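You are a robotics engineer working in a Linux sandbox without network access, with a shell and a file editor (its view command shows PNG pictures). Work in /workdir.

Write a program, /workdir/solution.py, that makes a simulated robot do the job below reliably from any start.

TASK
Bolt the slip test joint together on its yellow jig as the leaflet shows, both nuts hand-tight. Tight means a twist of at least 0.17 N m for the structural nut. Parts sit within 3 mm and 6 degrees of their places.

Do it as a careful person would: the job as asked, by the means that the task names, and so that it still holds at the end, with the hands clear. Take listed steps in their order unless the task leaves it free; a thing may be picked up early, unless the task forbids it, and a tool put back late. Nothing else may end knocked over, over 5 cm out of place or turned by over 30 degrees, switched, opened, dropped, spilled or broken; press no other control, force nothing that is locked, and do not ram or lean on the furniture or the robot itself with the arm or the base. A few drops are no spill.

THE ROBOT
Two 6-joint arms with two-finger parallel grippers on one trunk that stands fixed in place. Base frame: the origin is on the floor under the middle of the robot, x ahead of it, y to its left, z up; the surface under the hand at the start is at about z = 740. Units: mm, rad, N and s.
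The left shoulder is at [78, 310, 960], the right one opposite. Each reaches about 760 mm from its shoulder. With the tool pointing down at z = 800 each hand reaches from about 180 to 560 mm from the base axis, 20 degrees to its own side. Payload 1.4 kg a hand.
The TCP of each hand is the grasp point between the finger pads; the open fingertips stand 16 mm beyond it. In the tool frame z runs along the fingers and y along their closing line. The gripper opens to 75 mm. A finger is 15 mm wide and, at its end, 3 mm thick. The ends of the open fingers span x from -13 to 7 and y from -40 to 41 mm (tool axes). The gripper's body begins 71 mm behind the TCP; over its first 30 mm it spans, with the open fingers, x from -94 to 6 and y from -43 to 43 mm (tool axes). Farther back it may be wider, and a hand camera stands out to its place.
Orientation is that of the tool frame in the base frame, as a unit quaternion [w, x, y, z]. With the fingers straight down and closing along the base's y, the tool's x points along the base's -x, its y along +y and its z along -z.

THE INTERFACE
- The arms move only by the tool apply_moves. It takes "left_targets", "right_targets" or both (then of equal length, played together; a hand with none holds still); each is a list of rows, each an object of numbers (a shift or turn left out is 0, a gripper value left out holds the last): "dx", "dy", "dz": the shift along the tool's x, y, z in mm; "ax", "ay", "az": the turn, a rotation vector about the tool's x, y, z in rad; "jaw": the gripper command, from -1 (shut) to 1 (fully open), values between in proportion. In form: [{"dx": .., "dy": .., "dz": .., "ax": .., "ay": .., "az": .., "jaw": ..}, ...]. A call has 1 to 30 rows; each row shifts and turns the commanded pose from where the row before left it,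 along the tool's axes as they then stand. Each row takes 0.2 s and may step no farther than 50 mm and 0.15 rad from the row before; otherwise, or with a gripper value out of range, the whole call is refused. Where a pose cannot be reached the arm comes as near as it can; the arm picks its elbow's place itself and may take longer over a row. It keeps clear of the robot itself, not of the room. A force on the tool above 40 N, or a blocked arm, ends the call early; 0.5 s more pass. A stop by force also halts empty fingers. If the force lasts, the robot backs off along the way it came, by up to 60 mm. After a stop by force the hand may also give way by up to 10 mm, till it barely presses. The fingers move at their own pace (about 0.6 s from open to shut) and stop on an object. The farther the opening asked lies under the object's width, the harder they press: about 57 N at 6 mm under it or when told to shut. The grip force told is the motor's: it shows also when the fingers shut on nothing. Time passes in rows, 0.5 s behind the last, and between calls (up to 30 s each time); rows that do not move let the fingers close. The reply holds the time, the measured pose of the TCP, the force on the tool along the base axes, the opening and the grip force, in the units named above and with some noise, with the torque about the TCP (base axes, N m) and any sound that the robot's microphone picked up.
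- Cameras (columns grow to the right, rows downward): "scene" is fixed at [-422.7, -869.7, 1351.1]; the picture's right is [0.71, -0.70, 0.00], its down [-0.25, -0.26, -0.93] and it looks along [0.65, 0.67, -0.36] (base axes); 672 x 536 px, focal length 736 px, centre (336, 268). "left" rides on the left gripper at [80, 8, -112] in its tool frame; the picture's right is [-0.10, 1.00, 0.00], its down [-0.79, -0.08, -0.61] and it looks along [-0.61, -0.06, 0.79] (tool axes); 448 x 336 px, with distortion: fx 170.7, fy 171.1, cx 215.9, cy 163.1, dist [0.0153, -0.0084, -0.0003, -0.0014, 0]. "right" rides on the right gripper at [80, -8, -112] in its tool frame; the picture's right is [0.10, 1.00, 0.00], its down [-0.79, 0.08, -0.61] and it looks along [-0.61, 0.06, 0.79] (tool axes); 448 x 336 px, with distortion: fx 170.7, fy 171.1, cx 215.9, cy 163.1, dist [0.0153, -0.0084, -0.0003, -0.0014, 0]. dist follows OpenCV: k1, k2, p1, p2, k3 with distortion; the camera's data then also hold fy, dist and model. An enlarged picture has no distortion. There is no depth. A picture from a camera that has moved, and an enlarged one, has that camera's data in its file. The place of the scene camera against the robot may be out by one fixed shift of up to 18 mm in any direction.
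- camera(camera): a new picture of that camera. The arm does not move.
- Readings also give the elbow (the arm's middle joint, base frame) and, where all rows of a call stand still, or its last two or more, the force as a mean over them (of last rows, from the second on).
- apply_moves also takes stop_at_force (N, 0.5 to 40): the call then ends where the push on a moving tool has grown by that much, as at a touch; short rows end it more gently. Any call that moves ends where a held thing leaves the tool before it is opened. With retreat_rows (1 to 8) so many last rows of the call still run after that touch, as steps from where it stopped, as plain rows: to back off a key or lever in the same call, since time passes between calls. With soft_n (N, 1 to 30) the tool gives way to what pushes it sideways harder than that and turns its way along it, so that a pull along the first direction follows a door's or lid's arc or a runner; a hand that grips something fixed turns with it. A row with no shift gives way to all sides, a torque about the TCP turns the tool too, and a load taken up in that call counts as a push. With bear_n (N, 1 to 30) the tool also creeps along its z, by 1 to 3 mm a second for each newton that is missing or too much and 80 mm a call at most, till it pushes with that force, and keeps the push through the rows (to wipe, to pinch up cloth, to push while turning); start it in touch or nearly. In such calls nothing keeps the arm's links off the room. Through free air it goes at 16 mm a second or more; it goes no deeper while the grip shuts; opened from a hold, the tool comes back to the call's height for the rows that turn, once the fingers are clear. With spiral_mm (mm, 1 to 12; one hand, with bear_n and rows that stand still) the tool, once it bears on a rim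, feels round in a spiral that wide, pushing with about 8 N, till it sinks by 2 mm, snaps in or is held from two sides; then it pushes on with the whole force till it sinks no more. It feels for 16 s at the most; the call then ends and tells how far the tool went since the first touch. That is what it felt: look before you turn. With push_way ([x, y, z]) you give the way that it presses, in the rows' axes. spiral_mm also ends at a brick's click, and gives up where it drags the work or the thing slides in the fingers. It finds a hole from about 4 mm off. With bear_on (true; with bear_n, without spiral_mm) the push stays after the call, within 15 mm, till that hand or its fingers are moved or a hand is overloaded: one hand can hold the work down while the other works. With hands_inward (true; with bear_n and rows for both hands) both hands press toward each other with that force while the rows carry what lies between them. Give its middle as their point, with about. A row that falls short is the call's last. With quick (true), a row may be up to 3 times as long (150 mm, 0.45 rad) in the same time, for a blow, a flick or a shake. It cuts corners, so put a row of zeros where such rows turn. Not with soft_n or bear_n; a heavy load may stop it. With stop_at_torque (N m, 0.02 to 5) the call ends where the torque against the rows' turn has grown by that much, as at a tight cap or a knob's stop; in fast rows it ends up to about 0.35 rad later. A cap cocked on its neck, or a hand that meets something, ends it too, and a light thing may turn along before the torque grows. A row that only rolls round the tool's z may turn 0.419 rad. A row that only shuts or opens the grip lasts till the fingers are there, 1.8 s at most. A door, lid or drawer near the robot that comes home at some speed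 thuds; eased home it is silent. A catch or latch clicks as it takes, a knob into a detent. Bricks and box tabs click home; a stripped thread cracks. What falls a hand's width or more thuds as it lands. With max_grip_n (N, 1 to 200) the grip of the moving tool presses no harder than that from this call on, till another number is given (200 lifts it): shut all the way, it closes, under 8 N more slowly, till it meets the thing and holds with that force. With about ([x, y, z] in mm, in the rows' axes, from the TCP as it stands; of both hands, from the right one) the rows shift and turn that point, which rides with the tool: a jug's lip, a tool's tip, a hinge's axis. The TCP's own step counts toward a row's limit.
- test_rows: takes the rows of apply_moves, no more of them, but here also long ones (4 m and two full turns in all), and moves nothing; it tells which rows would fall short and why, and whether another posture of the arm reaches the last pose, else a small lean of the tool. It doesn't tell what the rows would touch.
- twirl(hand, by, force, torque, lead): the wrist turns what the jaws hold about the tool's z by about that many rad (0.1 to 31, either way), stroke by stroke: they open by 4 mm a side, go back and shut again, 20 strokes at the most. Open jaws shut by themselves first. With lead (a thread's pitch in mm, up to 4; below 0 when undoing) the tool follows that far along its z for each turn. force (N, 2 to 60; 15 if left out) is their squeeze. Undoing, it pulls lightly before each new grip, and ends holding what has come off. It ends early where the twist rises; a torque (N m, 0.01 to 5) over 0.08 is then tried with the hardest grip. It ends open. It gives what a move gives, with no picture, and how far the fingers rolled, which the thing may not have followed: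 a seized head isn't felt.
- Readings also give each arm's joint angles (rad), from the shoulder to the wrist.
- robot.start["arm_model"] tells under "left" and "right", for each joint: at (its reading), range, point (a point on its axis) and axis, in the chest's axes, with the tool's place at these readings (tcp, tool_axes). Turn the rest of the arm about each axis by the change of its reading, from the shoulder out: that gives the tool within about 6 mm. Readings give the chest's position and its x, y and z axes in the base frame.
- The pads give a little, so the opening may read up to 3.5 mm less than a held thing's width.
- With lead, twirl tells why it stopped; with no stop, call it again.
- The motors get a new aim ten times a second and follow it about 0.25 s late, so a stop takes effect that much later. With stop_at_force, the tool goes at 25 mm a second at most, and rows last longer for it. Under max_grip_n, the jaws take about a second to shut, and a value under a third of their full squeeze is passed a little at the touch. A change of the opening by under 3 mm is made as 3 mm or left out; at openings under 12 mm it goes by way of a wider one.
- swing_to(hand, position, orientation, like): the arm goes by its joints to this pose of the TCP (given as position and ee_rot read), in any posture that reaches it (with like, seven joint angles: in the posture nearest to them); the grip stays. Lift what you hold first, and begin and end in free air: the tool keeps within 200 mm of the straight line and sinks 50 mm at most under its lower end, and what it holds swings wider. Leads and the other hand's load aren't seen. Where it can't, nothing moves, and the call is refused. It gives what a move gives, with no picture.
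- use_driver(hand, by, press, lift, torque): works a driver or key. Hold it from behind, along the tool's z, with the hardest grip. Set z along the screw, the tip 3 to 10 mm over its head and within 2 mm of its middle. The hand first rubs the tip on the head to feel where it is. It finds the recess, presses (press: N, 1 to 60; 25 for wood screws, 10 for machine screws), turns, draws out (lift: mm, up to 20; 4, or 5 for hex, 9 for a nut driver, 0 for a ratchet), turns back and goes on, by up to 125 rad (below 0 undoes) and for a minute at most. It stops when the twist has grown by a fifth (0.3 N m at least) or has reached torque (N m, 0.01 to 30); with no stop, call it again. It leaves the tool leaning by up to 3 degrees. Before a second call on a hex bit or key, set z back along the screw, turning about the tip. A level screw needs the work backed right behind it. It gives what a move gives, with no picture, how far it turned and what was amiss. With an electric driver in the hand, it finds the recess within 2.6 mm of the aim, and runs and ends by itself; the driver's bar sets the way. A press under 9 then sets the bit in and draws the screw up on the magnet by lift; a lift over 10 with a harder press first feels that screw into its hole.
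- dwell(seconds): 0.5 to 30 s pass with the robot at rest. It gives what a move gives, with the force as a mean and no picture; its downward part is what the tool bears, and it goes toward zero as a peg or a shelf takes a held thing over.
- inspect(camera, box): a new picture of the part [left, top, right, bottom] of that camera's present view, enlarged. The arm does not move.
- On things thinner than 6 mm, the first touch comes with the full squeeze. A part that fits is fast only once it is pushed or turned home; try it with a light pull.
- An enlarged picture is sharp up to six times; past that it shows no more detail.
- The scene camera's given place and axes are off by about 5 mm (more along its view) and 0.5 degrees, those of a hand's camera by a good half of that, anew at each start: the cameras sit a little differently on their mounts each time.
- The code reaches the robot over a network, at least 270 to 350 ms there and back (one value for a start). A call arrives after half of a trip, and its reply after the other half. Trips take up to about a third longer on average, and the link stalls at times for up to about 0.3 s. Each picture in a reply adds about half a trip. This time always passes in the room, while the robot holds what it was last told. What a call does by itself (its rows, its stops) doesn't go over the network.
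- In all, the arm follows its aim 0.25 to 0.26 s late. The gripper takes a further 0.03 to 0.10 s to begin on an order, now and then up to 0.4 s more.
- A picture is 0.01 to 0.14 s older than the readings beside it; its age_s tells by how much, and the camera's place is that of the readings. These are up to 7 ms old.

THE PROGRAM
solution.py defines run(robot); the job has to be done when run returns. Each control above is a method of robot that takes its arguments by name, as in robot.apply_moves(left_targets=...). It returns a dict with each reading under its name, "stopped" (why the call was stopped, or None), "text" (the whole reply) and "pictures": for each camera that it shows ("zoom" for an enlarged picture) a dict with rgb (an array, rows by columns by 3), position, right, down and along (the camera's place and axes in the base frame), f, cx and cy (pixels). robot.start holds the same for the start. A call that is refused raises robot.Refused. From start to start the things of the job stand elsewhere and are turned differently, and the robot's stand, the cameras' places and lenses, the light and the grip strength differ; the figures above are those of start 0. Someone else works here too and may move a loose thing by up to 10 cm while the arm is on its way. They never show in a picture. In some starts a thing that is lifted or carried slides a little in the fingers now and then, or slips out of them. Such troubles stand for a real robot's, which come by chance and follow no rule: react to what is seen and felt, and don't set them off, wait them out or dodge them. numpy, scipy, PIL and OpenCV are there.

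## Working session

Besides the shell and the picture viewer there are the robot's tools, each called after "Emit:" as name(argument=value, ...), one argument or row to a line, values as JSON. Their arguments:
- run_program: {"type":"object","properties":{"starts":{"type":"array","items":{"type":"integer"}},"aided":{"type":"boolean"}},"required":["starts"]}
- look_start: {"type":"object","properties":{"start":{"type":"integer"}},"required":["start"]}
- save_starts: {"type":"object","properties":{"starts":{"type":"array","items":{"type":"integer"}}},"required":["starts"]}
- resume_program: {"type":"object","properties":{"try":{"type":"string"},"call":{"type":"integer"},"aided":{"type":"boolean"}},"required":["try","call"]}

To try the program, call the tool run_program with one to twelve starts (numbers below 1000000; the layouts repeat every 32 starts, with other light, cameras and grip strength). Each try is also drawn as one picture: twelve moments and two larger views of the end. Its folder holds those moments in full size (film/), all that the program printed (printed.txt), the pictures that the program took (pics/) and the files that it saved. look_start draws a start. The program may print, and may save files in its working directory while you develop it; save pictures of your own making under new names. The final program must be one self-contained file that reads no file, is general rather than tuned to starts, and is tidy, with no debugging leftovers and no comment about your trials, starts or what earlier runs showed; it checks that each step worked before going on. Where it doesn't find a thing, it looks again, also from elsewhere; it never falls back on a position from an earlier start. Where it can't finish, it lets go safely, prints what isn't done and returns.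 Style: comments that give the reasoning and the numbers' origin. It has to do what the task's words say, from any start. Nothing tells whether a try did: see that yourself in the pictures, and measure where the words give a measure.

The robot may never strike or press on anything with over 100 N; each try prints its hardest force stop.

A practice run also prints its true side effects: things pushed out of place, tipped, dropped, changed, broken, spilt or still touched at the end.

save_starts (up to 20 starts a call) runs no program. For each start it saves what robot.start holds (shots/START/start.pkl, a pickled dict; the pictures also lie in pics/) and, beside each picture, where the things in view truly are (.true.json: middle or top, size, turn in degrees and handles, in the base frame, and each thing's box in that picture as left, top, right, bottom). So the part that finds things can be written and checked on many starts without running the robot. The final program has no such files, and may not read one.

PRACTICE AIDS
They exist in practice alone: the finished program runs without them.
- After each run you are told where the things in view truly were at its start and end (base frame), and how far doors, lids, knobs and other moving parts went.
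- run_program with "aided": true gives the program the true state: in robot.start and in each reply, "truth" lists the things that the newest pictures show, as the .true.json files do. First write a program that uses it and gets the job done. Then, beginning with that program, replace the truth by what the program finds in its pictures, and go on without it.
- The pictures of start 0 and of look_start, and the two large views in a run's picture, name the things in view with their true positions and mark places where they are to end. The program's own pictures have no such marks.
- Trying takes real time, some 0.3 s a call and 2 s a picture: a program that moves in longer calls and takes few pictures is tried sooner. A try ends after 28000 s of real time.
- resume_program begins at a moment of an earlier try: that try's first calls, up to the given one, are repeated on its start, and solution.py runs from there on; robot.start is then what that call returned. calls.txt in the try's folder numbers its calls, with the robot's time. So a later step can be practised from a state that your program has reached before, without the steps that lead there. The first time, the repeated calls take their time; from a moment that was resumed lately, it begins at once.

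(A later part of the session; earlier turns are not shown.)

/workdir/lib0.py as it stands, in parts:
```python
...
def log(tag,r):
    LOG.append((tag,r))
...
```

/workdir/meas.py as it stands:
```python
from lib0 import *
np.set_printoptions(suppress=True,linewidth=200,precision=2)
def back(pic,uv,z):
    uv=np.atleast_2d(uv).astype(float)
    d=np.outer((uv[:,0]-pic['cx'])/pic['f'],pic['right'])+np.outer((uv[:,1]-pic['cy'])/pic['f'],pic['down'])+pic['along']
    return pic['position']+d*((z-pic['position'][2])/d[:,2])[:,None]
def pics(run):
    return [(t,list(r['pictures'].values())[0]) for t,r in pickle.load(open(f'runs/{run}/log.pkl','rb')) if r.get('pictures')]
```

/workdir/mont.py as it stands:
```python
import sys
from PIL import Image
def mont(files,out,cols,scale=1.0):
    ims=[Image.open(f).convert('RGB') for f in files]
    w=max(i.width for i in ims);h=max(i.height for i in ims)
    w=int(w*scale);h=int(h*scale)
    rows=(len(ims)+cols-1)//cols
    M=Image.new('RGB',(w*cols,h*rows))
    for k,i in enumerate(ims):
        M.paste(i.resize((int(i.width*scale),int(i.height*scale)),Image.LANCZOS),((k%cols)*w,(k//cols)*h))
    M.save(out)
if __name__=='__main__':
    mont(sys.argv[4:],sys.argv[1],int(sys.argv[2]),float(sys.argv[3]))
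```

Emit:
run_program(
  starts=[4,1,13],
  aided=true,
)

```text
start 4: the program crashed; ended at 128 s after 98 calls; force stops 0; side effects: none; picture: runs/006_start4/film.png
truly, at the start (base frame, mm): cover plate middle [431.0, 284.0, 761.0], turned -89.0 degrees; cover plate middle [511.0, 285.0, 761.0], turned -89.0 degrees; pull plate middle [591.0, 287.0, 763.0], turned 91.0 degrees; pull plate middle [671.0, 289.0, 763.0], turned -89.0 degrees; structural bolt middle [664.0, -72.0, 768.0], turned 146.0 degrees; hardened washer middle [470.0, -185.0, 760.0], turned -90.0 degrees; hardened washer middle [540.0, -185.0, 760.0], turned -90.0 degrees; structural bolt middle [644.0, -331.0, 776.0], turned 167.0 degrees; hardened washer middle [470.0, -255.0, 760.0], turned -90.0 degrees; hardened washer middle [540.0, -255.0, 760.0], turned -90.0 degrees; structural nut middle [490.0, -325.0, 754.0], turned -90.0 degrees; structural nut middle [550.0, -323.0, 754.0], turned 91.0 degrees; slip joint jig middle [550.0, 0.0, 762.0], turned -90.0 degrees; plate board middle [551.0, 286.0, 749.0], turned -89.0 degrees; blue t-shirt middle [611.0, -484.0, 790.0], its own corners (two of the hem, then the upper outer ends) [[653.0, -388.0, 746.0], [635.0, -418.0, 745.0], [571.0, -387.0, 774.0], [585.0, -389.0, 748.0]], the middle of its top edge [590.0, -540.0, 825.0], 12% lying open; laundry tub middle [605.0, -488.0, 780.0], turned -90.0 degrees
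truly, at the end (base frame, mm): cover plate middle [431.0, 284.0, 761.0], turned -89.0 degrees; cover plate middle [511.0, 285.0, 761.0], turned -89.0 degrees; pull plate middle [591.0, 287.0, 763.0], turned 91.0 degrees; pull plate middle [671.0, 289.0, 763.0], turned -89.0 degrees; structural bolt middle [664.0, -72.0, 768.0], turned 146.0 degrees; hardened washer middle [470.0, -185.0, 760.0], turned -90.0 degrees; hardened washer middle [540.0, -185.0, 760.0], turned -90.0 degrees; structural bolt middle [644.0, -331.0, 776.0], turned 167.0 degrees; hardened washer middle [470.0, -255.0, 760.0], turned -90.0 degrees; hardened washer middle [540.0, -255.0, 760.0], turned -90.0 degrees; structural nut middle [490.0, -325.0, 754.0], turned -90.0 degrees; structural nut middle [550.0, -323.0, 754.0], turned 91.0 degrees; slip joint jig middle [550.0, 0.0, 762.0], turned -90.0 degrees; plate board middle [551.0, 286.0, 749.0], turned -89.0 degrees; bolt board middle [560.0, -255.0, 750.0], turned -90.0 degrees; slip joint leaflet middle [817.0, -35.0, 873.0], turned -89.0 degrees
75.0 None [] 4.0s
pic cal 2.5s
pic calz 1.7s
left t92.8 cmd [490.  20. 860.] err [ 0.6 -1.7  1.9] rot [-0.  -0.  -0.1] F [-7.6  4.3 -1.1] T [-0.02  0.01 -0.07] w 75.0 None [] 2.4s
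pic cal 1.9s
left t95.9 cmd [470.  20. 860.] err [-1.   1.3 -1.7] rot [-0.2  0.2 -0.1] F [ 8.3 -5.5  0.5] T [-0.04  0.04 -0.04] w 75.0 None [] 3.9s
pic cal 2.5s
left t99.1 cmd [470.  30. 860.] err [ 0.6  1.8 -1.1] rot [ 0.4 -0.4 -0. ] F [ 1.6 -1.6  0.8] T [ 0.02  0.   -0.04] w 75.0 None [] 4.1s
pic cal 1.7s
left t102.1 cmd [490.  30. 860.] err [-0.5  1.6 -2.6] rot [ 0.5  0.  -0.5] F [ 7.6 -2.4 -0.2] T [ 0.06 -0.03  0.01] w 75.0 None [] 4.5s
pic cal 2.2s
pic calz 1.8s
left t106.6 cmd [420. 100. 930.] err [ 0.2 -1.2 -1.7] rot [0.1 0.4 0.6] F [ 5.8 -3.1  2.1] T [-0.03  0.06  0.03] w 75.0 None [] 5.0s
pic f75 1.5s
pic f75a 1.8s
pic f75b 2.4s
left t111.8 cmd [420. 100. 930.] err [ 0.5 -0.5 -0.7] rot [0.1 0.1 0.4] F [-0.7  0.3  0.7] T [0.   0.01 0.02] w 26.1 None [] 3.5s
pic f26 1.5s
left t114.4 cmd [420. 100. 930.] err [ 0.6 -0.4 -0.7] rot [0.1 0.1 0.4] F [-0.6  0.1 -0.4] T [ 0.06 -0.02  0.  ] w 0.0 None [] 3.1s
pic f0 2.3s
left t118.4 cmd [ 270.  450. 1000.] err [-1.2  0.5  2.5] rot [ 0.2 -0.5  0.5] F [-2.8 -1.3 -2.3] T [ 0.01 -0.03  0.05] w 74.4 None [] 5.2s
right t122.7 cmd [400. -20. 930.] err [-1.8  0.6 -0.3] rot [ 0.6 -0.1  0.3] F [-4.7 -3.9 -1.2] T [0.06 0.   0.05] w 75.0 None [] 6.9s
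left t126.4 cmd [400.  90. 900.] err [-5.4 11.9  2.3] rot [1.7 0.6 3.1] F [-5.   8.1  0.4] T [-0.58 -0.07  0.23] w 74.4 None [] 6.5s
pic o 1.8s
Traceback (most recent call last):
  File "solution.py", line 37, in run
    r=L.pic('o');zoom_at(robot,'oz','left',r['pictures']['left'],R.p+[0,0,0],40);zoom_at(robot,'oz2','left',r['pictures']['left'],R.p+[-20,0,50],110)
                                                                                 ~~~~~~~^^^^^^^^^^^^^^^^^^^^^^^^^^^^^^^^^^^^^^^^^^^^^^^^^^^^^^^^^^^^^
  File "/workdir/lib0.py", line 82, in zoom_at
    r=robot.inspect(camera=cam,box=[float(b) for b in box]); log(tag,r); return r
Refused: 364.06730874457935 is not a number from 0 to 336

start 1: the program ran to its end; ended at 113 s after 91 calls; force stops 0; side effects: none; picture: runs/006_start1/film.png
truly, at the start (base frame, mm): cover plate middle [435.0, 296.0, 761.0], turned -92.0 degrees; cover plate middle [515.0, 294.0, 761.0], turned -92.0 degrees; pull plate middle [595.0, 291.0, 763.0], turned 88.0 degrees; pull plate middle [675.0, 289.0, 763.0], turned -92.0 degrees; structural bolt middle [759.0, -212.0, 768.0], turned -128.0 degrees; hardened washer middle [461.0, -137.0, 760.0], turned -87.0 degrees; hardened washer middle [531.0, -133.0, 760.0], turned -87.0 degrees; structural bolt middle [724.0, -293.0, 768.0], turned -174.0 degrees; hardened washer middle [464.0, -207.0, 760.0], turned -87.0 degrees; hardened washer middle [534.0, -203.0, 760.0], turned -87.0 degrees; structural nut middle [497.0, -283.0, 754.0], turned 80.0 degrees; structural nut middle [581.0, -280.0, 754.0], turned -74.0 degrees; plate board middle [555.0, 293.0, 749.0], turned -92.0 degrees; slip joint jig middle [550.0, 50.0, 762.0], turned -90.0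 degrees; blue t-shirt middle [611.0, -434.0, 790.0], its own corners (two of the hem, then the upper outer ends) [[653.0, -338.0, 746.0], [635.0, -368.0, 745.0], [571.0, -337.0, 774.0], [585.0, -339.0, 748.0]], the middle of its top edge [590.0, -490.0, 825.0], 12% lying open; laundry tub middle [605.0, -438.0, 780.0], turned -90.0 degrees
truly, at the end (base frame, mm): cover plate middle [435.0, 296.0, 761.0], turned -92.0 degrees; cover plate middle [515.0, 294.0, 761.0], turned -92.0 degrees; pull plate middle [595.0, 291.0, 763.0], turned 88.0 degrees; pull plate middle [675.0, 289.0, 763.0], turned -92.0 degrees; structural bolt middle [759.0, -212.0, 768.0], turned -128.0 degrees; hardened washer middle [461.0, -137.0, 760.0], turned -87.0 degrees; hardened washer middle [531.0, -133.0, 760.0], turned -87.0 degrees; structural bolt middle [724.0, -293.0, 768.0], turned -174.0 degrees; hardened washer middle [464.0, -207.0, 760.0], turned -87.0 degrees; hardened washer middle [534.0, -203.0, 760.0], turned -87.0 degrees; structural nut middle [497.0, -283.0, 754.0], turned 80.0 degrees; structural nut middle [581.0, -280.0, 754.0], turned -74.0 degrees; slip joint jig middle [550.0, 50.0, 762.0], turned -90.0 degrees; plate board middle [555.0, 293.0, 749.0], turned -92.0 degrees; bolt board middle [554.0, -202.0, 750.0], turned -87.0 degrees; slip joint leaflet middle [815.0, 50.0, 873.0], turned -90.0 degrees
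6 -2.5] rot [-0.1  0.4  0.3] F [ 5.1 -2.6 -2.4] T [0.04 0.05 0.01] w 75.0 None [] 2.1s
pic cal 1.9s
left t62.6 cmd [550.  50. 860.] err [ 0.5 -0.7  1.2] rot [-0.3 -0.2 -0.4] F [-4.4  3.5  0.9] T [-0.04  0.   -0.03] w 75.0 None [] 3.9s
pic cal 2.8s
left t65.3 cmd [550.  50. 860.] err [-0.2  0.5 -1.8] rot [0.4 0.3 0.4] F [ 4.  -2.1 -1.4] T [0.07 0.04 0.04] w 75.0 None [] 3.6s
pic cal 1.6s
left t68.1 cmd [550.  50. 860.] err [1.2 0.2 1.5] rot [-0.  -0.3  0.4] F [-6.6  1.7  0.3] T [0.02 0.02 0.04] w 75.0 None [] 3.7s
pic cal 2.9s
left t70.8 cmd [550.  50. 860.] err [ 0.2  0.3 -2.5] rot [ 0.2  0.4 -0.5] F [ 4.6 -2.4 -1.5] T [ 0.01  0.01 -0.05] w 75.0 None [] 4.2s
pic cal 1.7s
left t72.9 cmd [550.  50. 860.] err [ 1.3 -0.8  1.4] rot [ 0.  -0.3 -0.2] F [-7.5  4.7 -1. ] T [ 0.   -0.04 -0.04] w 75.0 None [] 2.8s
pic cal 1.7s
pic calz 2.2s
left t76.3 cmd [520.  70. 860.] err [0.5 0.1 0.2] rot [ 0.2 -0.3  0.4] F [-7.8  1.7 -0.8] T [ 0.03 -0.03  0.04] w 75.0 None [] 4.3s
pic cal 1.6s
pic calz 1.6s
left t78.9 cmd [490.  70. 860.] err [0.8 0.  1. ] rot [-0.5 -0.4 -0.3] F [-7.9  4.  -0.6] T [-0.02  0.02 -0.04] w 75.0 None [] 2.9s
pic cal 2.7s
left t81.8 cmd [470.  70. 860.] err [ 0.7 -0.6  1. ] rot [-0.3  0.1 -0.5] F [-5.9  4.1 -0.8] T [-0.03 -0.02 -0.05] w 75.0 None [] 3.7s
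pic cal 1.5s
left t84.9 cmd [470.  80. 860.] err [ 0.8 -0.1  1.3] rot [ 0.2 -0.2 -0.5] F [ 6.  -1.8  0.4] T [ 0.01  0.04 -0.07] w 75.0 None [] 4.4s
pic cal 2.4s
left t87.8 cmd [490.  80. 860.] err [-0.1  1.1 -1.5] rot [ 0.4  0.3 -0.2] F [ 7.3 -1.7 -0.4] T [ 0.06  0.02 -0.02] w 75.0 None [] 4.5s
pic cal 1.4s
pic calz 1.6s
left t92.5 cmd [420. 150. 930.] err [-0.8 -0.7  0.2] rot [-0.3  0.2  0.4] F [ 5.4 -2.1  0.7] T [-0.05  0.03 -0.01] w 75.0 None [] 6.3s
pic f75 2.4s
pic f75a 1.6s
pic f75b 1.6s
left t97.2 cmd [420. 150. 930.] err [-1.1 -0.9  0.3] rot [-0.2  0.2  0.1] F [ 4.4 -2.  -0.3] T [-0.07  0.06  0.05] w 26.4 None [] 3.0s
pic f26 1.4s
left t99.7 cmd [420. 150. 930.] err [-1.1 -0.9  0.4] rot [-0.1  0.2  0.1] F [ 4.2 -0.5  0.1] T [ 0.    0.01 -0.01] w 0.0 None [] 3.3s
pic f0 1.4s
left t103.5 cmd [ 270.  450. 1000.] err [ 0.6 -0.5 -1.1] rot [ 0.1 -0.1  0.5] F [-3.8 -3.  -2. ] T [-0.06 -0.05  0.1 ] w 74.7 None [] 5.8s
right t107.4 cmd [400. -20. 930.] err [-122.9    9.9 -148.6] rot [ 18.7 -59.4 102.5] F [1.5 1.1 1.2] T [-0.06  0.04  0.02] w 74.7 None [] 7.4s
left t111.2 cmd [400.  90. 900.] err [1.3 0.8 0.6] rot [ 0.4 -0.1  0.4] F [-7.1  4.5 -1.5] T [ 0.04 -0.02  0.01] w 74.7 None [] 6.2s
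pic o 2.4s

start 13: the program crashed; ended at 130 s after 98 calls; force stops 0; side effects: none; picture: runs/006_start13/film.png
truly, at the start (base frame, mm): cover plate middle [426.0, 242.0, 761.0], turned -90.0 degrees; cover plate middle [506.0, 243.0, 761.0], turned -90.0 degrees; pull plate middle [586.0, 244.0, 763.0], turned 90.0 degrees; pull plate middle [666.0, 244.0, 763.0], turned -90.0 degrees; structural bolt middle [376.0, -303.0, 768.0], turned 156.0 degrees; hardened washer middle [480.0, -182.0, 760.0], turned -92.0 degrees; hardened washer middle [550.0, -184.0, 760.0], turned -92.0 degrees; structural bolt middle [629.0, -309.0, 776.0], turned 91.0 degrees; hardened washer middle [478.0, -252.0, 760.0], turned -92.0 degrees; hardened washer middle [548.0, -254.0, 760.0], turned -92.0 degrees; structural nut middle [514.0, -311.0, 754.0], turned -20.0 degrees; structural nut middle [562.0, -319.0, 754.0], turned 18.0 degrees; plate board middle [546.0, 243.0, 749.0], turned -90.0 degrees; slip joint jig middle [550.0, 0.0, 762.0], turned -90.0 degrees; blue t-shirt middle [611.0, -484.0, 790.0], its own corners (two of the hem, then the upper outer ends) [[653.0, -388.0, 746.0], [635.0, -418.0, 745.0], [571.0, -387.0, 774.0], [585.0, -389.0, 748.0]], the middle of its top edge [590.0, -540.0, 825.0], 12% lying open; laundry tub middle [605.0, -488.0, 780.0], turned -90.0 degrees
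truly, at the end (base frame, mm): cover plate middle [426.0, 242.0, 761.0], turned -90.0 degrees; cover plate middle [506.0, 243.0, 761.0], turned -90.0 degrees; pull plate middle [586.0, 244.0, 763.0], turned 90.0 degrees; pull plate middle [666.0, 244.0, 763.0], turned -90.0 degrees; structural bolt middle [376.0, -303.0, 768.0], turned 156.0 degrees; hardened washer middle [480.0, -182.0, 760.0], turned -92.0 degrees; hardened washer middle [550.0, -184.0, 760.0], turned -92.0 degrees; structural bolt middle [629.0, -309.0, 776.0], turned 91.0 degrees; hardened washer middle [478.0, -252.0, 760.0], turned -92.0 degrees; hardened washer middle [548.0, -254.0, 760.0], turned -92.0 degrees; structural nut middle [514.0, -311.0, 754.0], turned -20.0 degrees; structural nut middle [562.0, -319.0, 754.0], turned 18.0 degrees; slip joint jig middle [550.0, 0.0, 762.0], turned -90.0 degrees; plate board middle [546.0, 243.0, 749.0], turned -90.0 degrees; bolt board middle [568.0, -255.0, 750.0], turned -92.0 degrees; slip joint leaflet middle [821.0, 24.0, 873.0], turned -88.0 degrees
 [] 4.0s
pic cal 2.8s
pic calz 1.8s
left t94.1 cmd [490.  20. 860.] err [-0.2 -0.4  2.6] rot [-0.4  0.  -0.5] F [-8.3  4.5 -0.9] T [-0.02  0.06 -0.06] w 74.9 None [] 2.8s
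pic cal 1.6s
left t97.2 cmd [470.  20. 860.] err [ 0.1 -1.1  1.4] rot [-0.2  0.1 -0.4] F [-0.1  0.6  0.2] T [ 0.    0.   -0.06] w 74.9 None [] 3.9s
pic cal 2.6s
left t100.5 cmd [470.  30. 860.] err [-0.9  1.3 -0.4] rot [ 0.1  0.  -0.4] F [-5.7  2.1 -1.4] T [ 0.   -0.04 -0.02] w 74.9 None [] 4.5s
pic cal 1.9s
left t103.6 cmd [490.  30. 860.] err [ 0.7  1.1 -1.8] rot [ 0.3  0.2 -0.5] F [ 8.1 -2.9 -0.9] T [ 0.07  0.   -0.04] w 74.9 None [] 3.8s
pic cal 2.3s
pic calz 1.7s
left t108.2 cmd [420. 100. 930.] err [-0.7 -0.8 -1.2] rot [-0.3  0.2  0.2] F [ 6.7 -3.2  1.2] T [-0.02  0.07  0.03] w 74.9 None [] 5.5s
pic f75 1.7s
pic f75a 1.7s
pic f75b 2.2s
left t113.2 cmd [420. 100. 930.] err [-0.7 -0.9 -1.1] rot [-0.1  0.2  0.1] F [ 3.3 -1.5 -0.6] T [-0.04  0.05 -0.02] w 26.3 None [] 3.2s
pic f26 1.5s
left t115.8 cmd [420. 100. 930.] err [ 0.3 -0.7 -0.3] rot [-0.3  0.2  0.2] F [-2.7  1.8 -1.8] T [ 0.01 -0.02  0.01] w 0.0 None [] 3.2s
pic f0 2.6s
left t119.8 cmd [ 270.  450. 1000.] err [-1.7 -0.1  0.8] rot [ 0.  -0.2  0.2] F [-3.9 -2.9 -3.3] T [ 0.04 -0.01  0.04] w 74.9 None [] 5.4s
right t124.1 cmd [400. -20. 930.] err [-1.2  2.6  1.2] rot [0.7 0.1 0.5] F [-9.9 -6.5 -2.1] T [0.13 0.02 0.08] w 74.5 None [] 6.0s
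left t127.9 cmd [400.  90. 900.] err [-5.  15.7  3.4] rot [2.3 0.7 4.3] F [-6.1 11.5  2.9] T [-1.02 -0.26  0.34] w 74.9 None [] 7.5s
pic o 1.7s
Traceback (most recent call last):
  File "solution.py", line 37, in run
    r=L.pic('o');zoom_at(robot,'oz','left',r['pictures']['left'],R.p+[0,0,0],40);zoom_at(robot,'oz2','left',r['pictures']['left'],R.p+[-20,0,50],110)
                                                                                 ~~~~~~~^^^^^^^^^^^^^^^^^^^^^^^^^^^^^^^^^^^^^^^^^^^^^^^^^^^^^^^^^^^^^
  File "/workdir/lib0.py", line 82, in zoom_at
    r=robot.inspect(camera=cam,box=[float(b) for b in box]); log(tag,r); return r
Refused: 366.8146303606471 is not a number from 0 to 336
```

```bash
cd /workdir; grep -v ^pic runs/006_start1/printed.txt | head -24 | cut -c1-150; cat runs/006_start4/calls.txt | tail -5; ls runs/006_start4/pics/*.png | xargs -n1 basename | tr '\n' ' '
```

```text
left t2.5 cmd [ 270.  450. 1000.] err [0.5 0.4 0.3] rot [ 0.3 -0.1  0. ] F [-4.1 -3.  -2.9] T [ 0.08 -0.02  0.06] w 75.0 None [] 3.8s
right t5.5 cmd [ 380. -150.  960.] err [-0.6  0.2  1. ] rot [0.1 0.1 0.3] F [-7.1 -2.6 -2.8] T [ 0.05 -0.02  0.07] w 75.0 None [] 4.1s
unreach [430. -30. 960.] 0 0
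unreach [430.  20. 900.] 0 5
right t8.4 cmd [500.  20. 870.] err [-0.9 -1.8  1.7] rot [-0.1  0.2 -0.3] F [-1.6 -1.   1.8] T [-0.06  0.06 -0.06] w 75.0 None [] 3.8s
right t10.3 cmd [550.  50. 860.] err [-0.1  0.   0.5] rot [ 0.2  0.3 -0.4] F [-4.2 -3.3 -0.8] T [ 0.01 -0.03 -0.06] w 75.0 None [] 2.4s
right t12.7 cmd [550.  50. 860.] err [ 0.2 -0.1 -1.4] rot [ 0.   0.4 -0.3] F [ 8.9  5.9 -2.2] T [-0.01  0.06  0.01] w 75.0 None [] 2.4s
right t15.5 cmd [550.  50. 860.] err [ 0.8 -0.5  1.5] rot [ 0.1 -0.2 -0.6] F [-8.7 -3.8 -0.3] T [ 0.   -0.04 -0.06] w 75.0 None [] 3.4s
right t18.2 cmd [550.  50. 860.] err [-1.1 -0.9 -3.7] rot [-0.4  0.2  0.7] F [ 5.7  3.9 -1.2] T [0.   0.07 0.07] w 75.0 None [] 4.5s
right t21.0 cmd [550.  50. 860.] err [ 1.  -0.5  1.6] rot [ 0.1 -0.4  0.2] F [-9.2 -7.9  1.3] T [ 0.02 -0.11 -0.02] w 75.0 None [] 3.5s
right t23.8 cmd [550.  50. 860.] err [-0.4 -1.1 -2.6] rot [-0.4  0.3 -0.5] F [ 8.   6.3 -1.8] T [-0.05  0.04 -0.08] w 75.0 None [] 3.8s
right t25.7 cmd [550.  50. 860.] err [0.4 0.3 1.6] rot [ 0.  -0.3 -0.1] F [-7.8 -5.  -0.5] T [-0.01  0.02 -0.01] w 75.0 None [] 2.1s
right t29.1 cmd [520.  30. 860.] err [ 0.8 -1.2  1.5] rot [-0.2 -0.2 -0.3] F [0.6 0.3 1.8] T [-0.05 -0.02 -0.08] w 75.0 None [] 3.8s
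unreach [490.  30. 860.] 55 15
unreach [470.  30. 860.] 0 10
unreach [470.  20. 860.] -60 0
right t32.5 cmd [490.  20. 860.] err [22.   8.3  2.9] rot [ 10.5 -54.3 102.4] F [-2.5 -1.2  2. ] T [ 0.07 -0.07  0.02] w 75.0 None [] 3.8s
right t36.8 cmd [420. -50. 930.] err [158.1 -13.9 -28.2] rot [ 10.6 -52.3 101.6] F [ 5.1  1.2 -0.2] T [-0.04  0.03 -0.05] w 75.0 None [] 5.1s
right t41.6 cmd [420. -50. 930.] err [158.  -12.8 -27.3] rot [ 10.5 -52.5 101.6] F [ 5.6  0.7 -1.8] T [-0.03  0.03  0.02] w 26.4 None [] 3.3s
right t44.1 cmd [420. -50. 930.] err [158.2 -12.8 -27.6] rot [ 10.5 -52.7 101.7] F [6.3 0.5 0.6] T [-0.02  0.02 -0.02] w 0.0 None [] 2.8s
right t46.3 cmd [ 270. -450. 1000.] err [386.1 365.6 -52.2] rot [ 18.  -60.3 102.2] F [-2.   0.   3.4] T [-0.03 -0.03 -0.03] w 74.7 None [] 2.9s
left t48.7 cmd [380. 250. 960.] err [-1.9 -0.5  1. ] rot [-0.1  0.1 -0.2] F [-5.9  1.7 -2.2] T [-0.05  0.01 -0.04] w 75.0 None [] 4.0s
left t51.1 cmd [430. 130. 960.] err [ 0.  -0.1  1. ] rot [-0.2  0.   0.4] F [-6.   2.8 -1.1] T [0.   0.   0.04] w 75.0 None [] 3.8s
left t53.0 cmd [430.  80. 900.] err [-1.8 -1.  -1.1] rot [-0.2  0.1  0.1] F [-3.2  1.  -1.4] T [-0.02  0.01 -0.03] w 75.0 None [] 3.0s
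93 118.4 s apply_moves
94 122.7 s apply_moves
95 126.4 s apply_moves
96 126.8 s camera
97 127.3 s inspect
000_left.png 000_right.png 000_scene.png 004_right.png 006_right.png 007_zoom.png 010_right.png 012_right.png 013_zoom.png 015_right.png 018_right.png 020_right.png 023_right.png 025_right.png 027_right.png 029_zoom.png 031_right.png 032_zoom.png 035_right.png 037_right.png 040_right.png 042_right.png 043_zoom.png 046_zoom.png 047_zoom.png 048_zoom.png 049_zoom.png 050_zoom.png 052_zoom.png 055_zoom.png 059_left.png 062_left.png 063_zoom.png 065_left.png 067_left.png 068_zoom.png 071_left.png 073_left.png 076_left.png 078_left.png 081_left.png 083_left.png 084_zoom.png 087_left.png 088_zoom.png 090_left.png 093_left.png 095_left.png 098_left.png 099_zoom.png 101_zoom.png 102_zoom.png 104_zoom.png 105_zoom.png 106_zoom.png 108_zoom.png 111_zoom.png 116_left.png 117_zoom.png 
```

```bash
cd /workdir; python3 - <<'E'
from meas import *
L=pickle.load(open('runs/006_start1/log.pkl','rb'))
for t,r in L:
    if t=='move' and abs(r['time_s']-32.5)<.1: print([l for l in r['text'].split('\n') if not l.startswith('left')],r.keys())
E
R=runs/006_start4/pics; python3 mont.py v/a.png 4 1 $R/{046,047,048,052,055,117}_zoom.png $R/116_left.png $R/043_zoom.png; python3 mont.py v/b.png 2 1 $R/{049,105}_zoom.png
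```

```text
['time_s: 32.5', 'right_position: [512.0, 28.3, 862.9]', 'right_ee_rot: [0.132, -0.367, 0.893, 0.226]', 'right_contact_force: [-2.5, -1.2, 2.0]', 'right_torque: [0.07, -0.07, 0.02]', 'right_gripper_width: 75.0', 'right_gripper_force: 0.1', 'right_joint angles: [0.522, 1.297, 0.0, 0.265, 1.234, 1.161, -0.185]', 'right_elbow: [298.2, -163.1, 1031.0]', "right hand out of reach, approached as far as the arm can: row 7 (row 7: the arm can't take that pose from this posture; short by 1.0 mm and 0.14 rad)", "right joints allow a turn about the tool's z of: [0.0, -1.92]", 'chest position: [-0.1, 0.1, 960.0]', 'chest axes: [[1.0, 0.0, 0.0], [0.0, 1.0, 0.0], [0.0, 0.0, 1.0]]'] dict_keys(['stopped', 'text', 'time_s', 'left_position', 'left_ee_rot', 'left_contact_force', 'left_torque', 'left_gripper_width', 'left_gripper_force', 'left_joint angles', 'left_elbow', 'right_position', 'right_ee_rot', 'right_contact_force', 'right_torque', 'right_gripper_width', 'right_gripper_force', 'right_joint angles', 'right_elbow', 'right hand out of reach, approached as far as the arm can', "right joints allow a turn about the tool's z of", 'chest position', 'chest axes', 'truth', 'pictures', 'cp', 'cR', 'hand'])
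```

View /workdir/v/a.png

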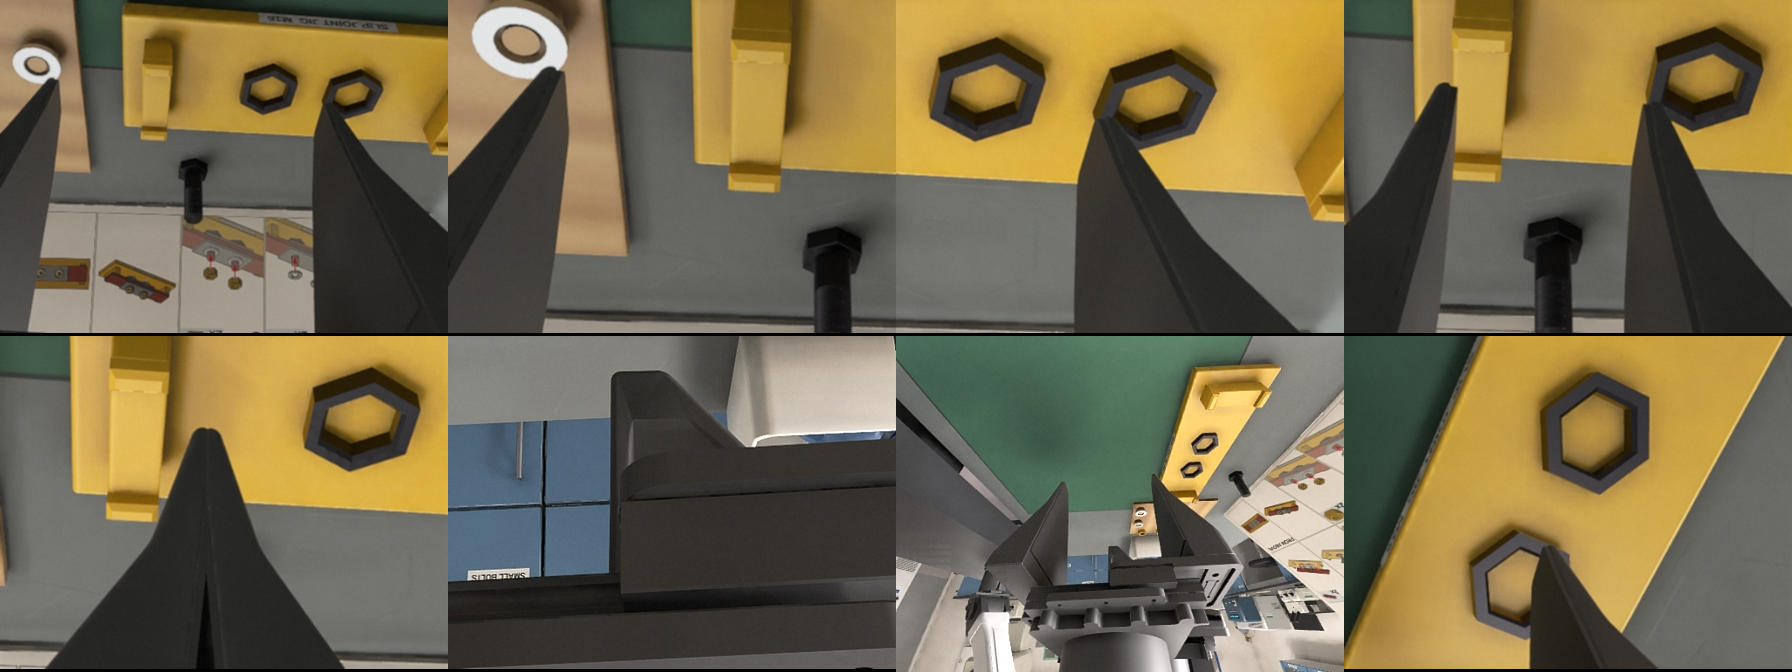

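View /workdir/v/b.png

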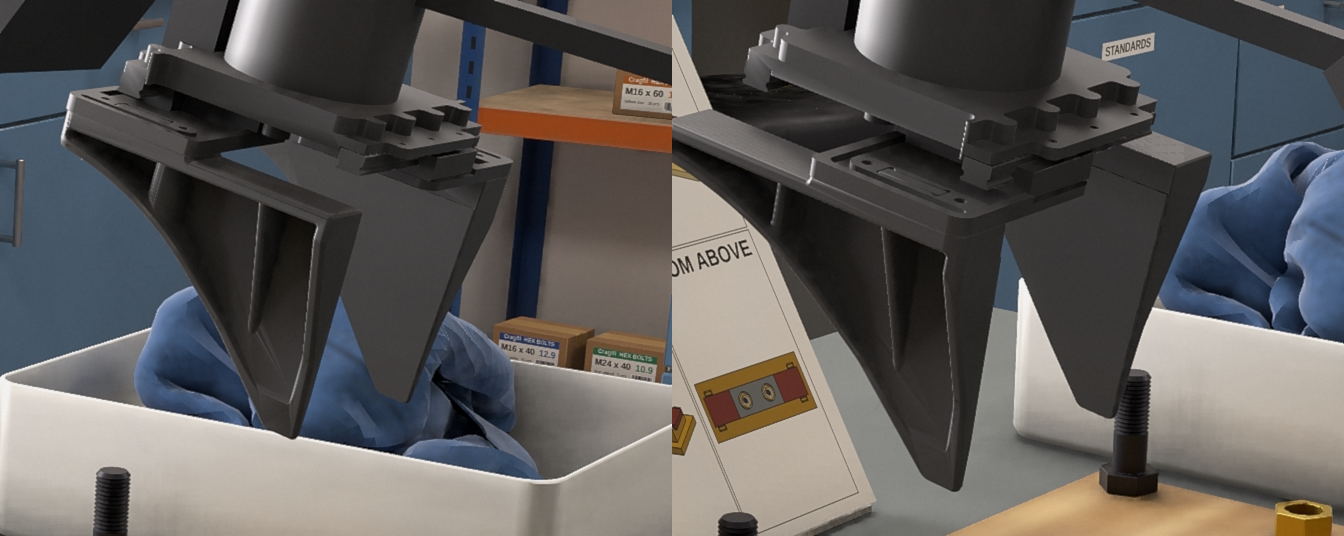

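```bash
cd /workdir
python3 - <<'E'
from PIL import Image
import numpy as np
M=Image.new('RGB',(8*224,8*120))
for s in range(32):
    for j,c in enumerate(['left','right']):
        im=Image.open(f'shots/{s}/pics/000_{c}.png').crop((0,110,224,230) if c=='left' else (224,110,448,230))
        k=2*s+j; M.paste(im,((k%8)*224,(k//8)*120))
M.save('v/a.png')
E
```

```text
(no output)
```

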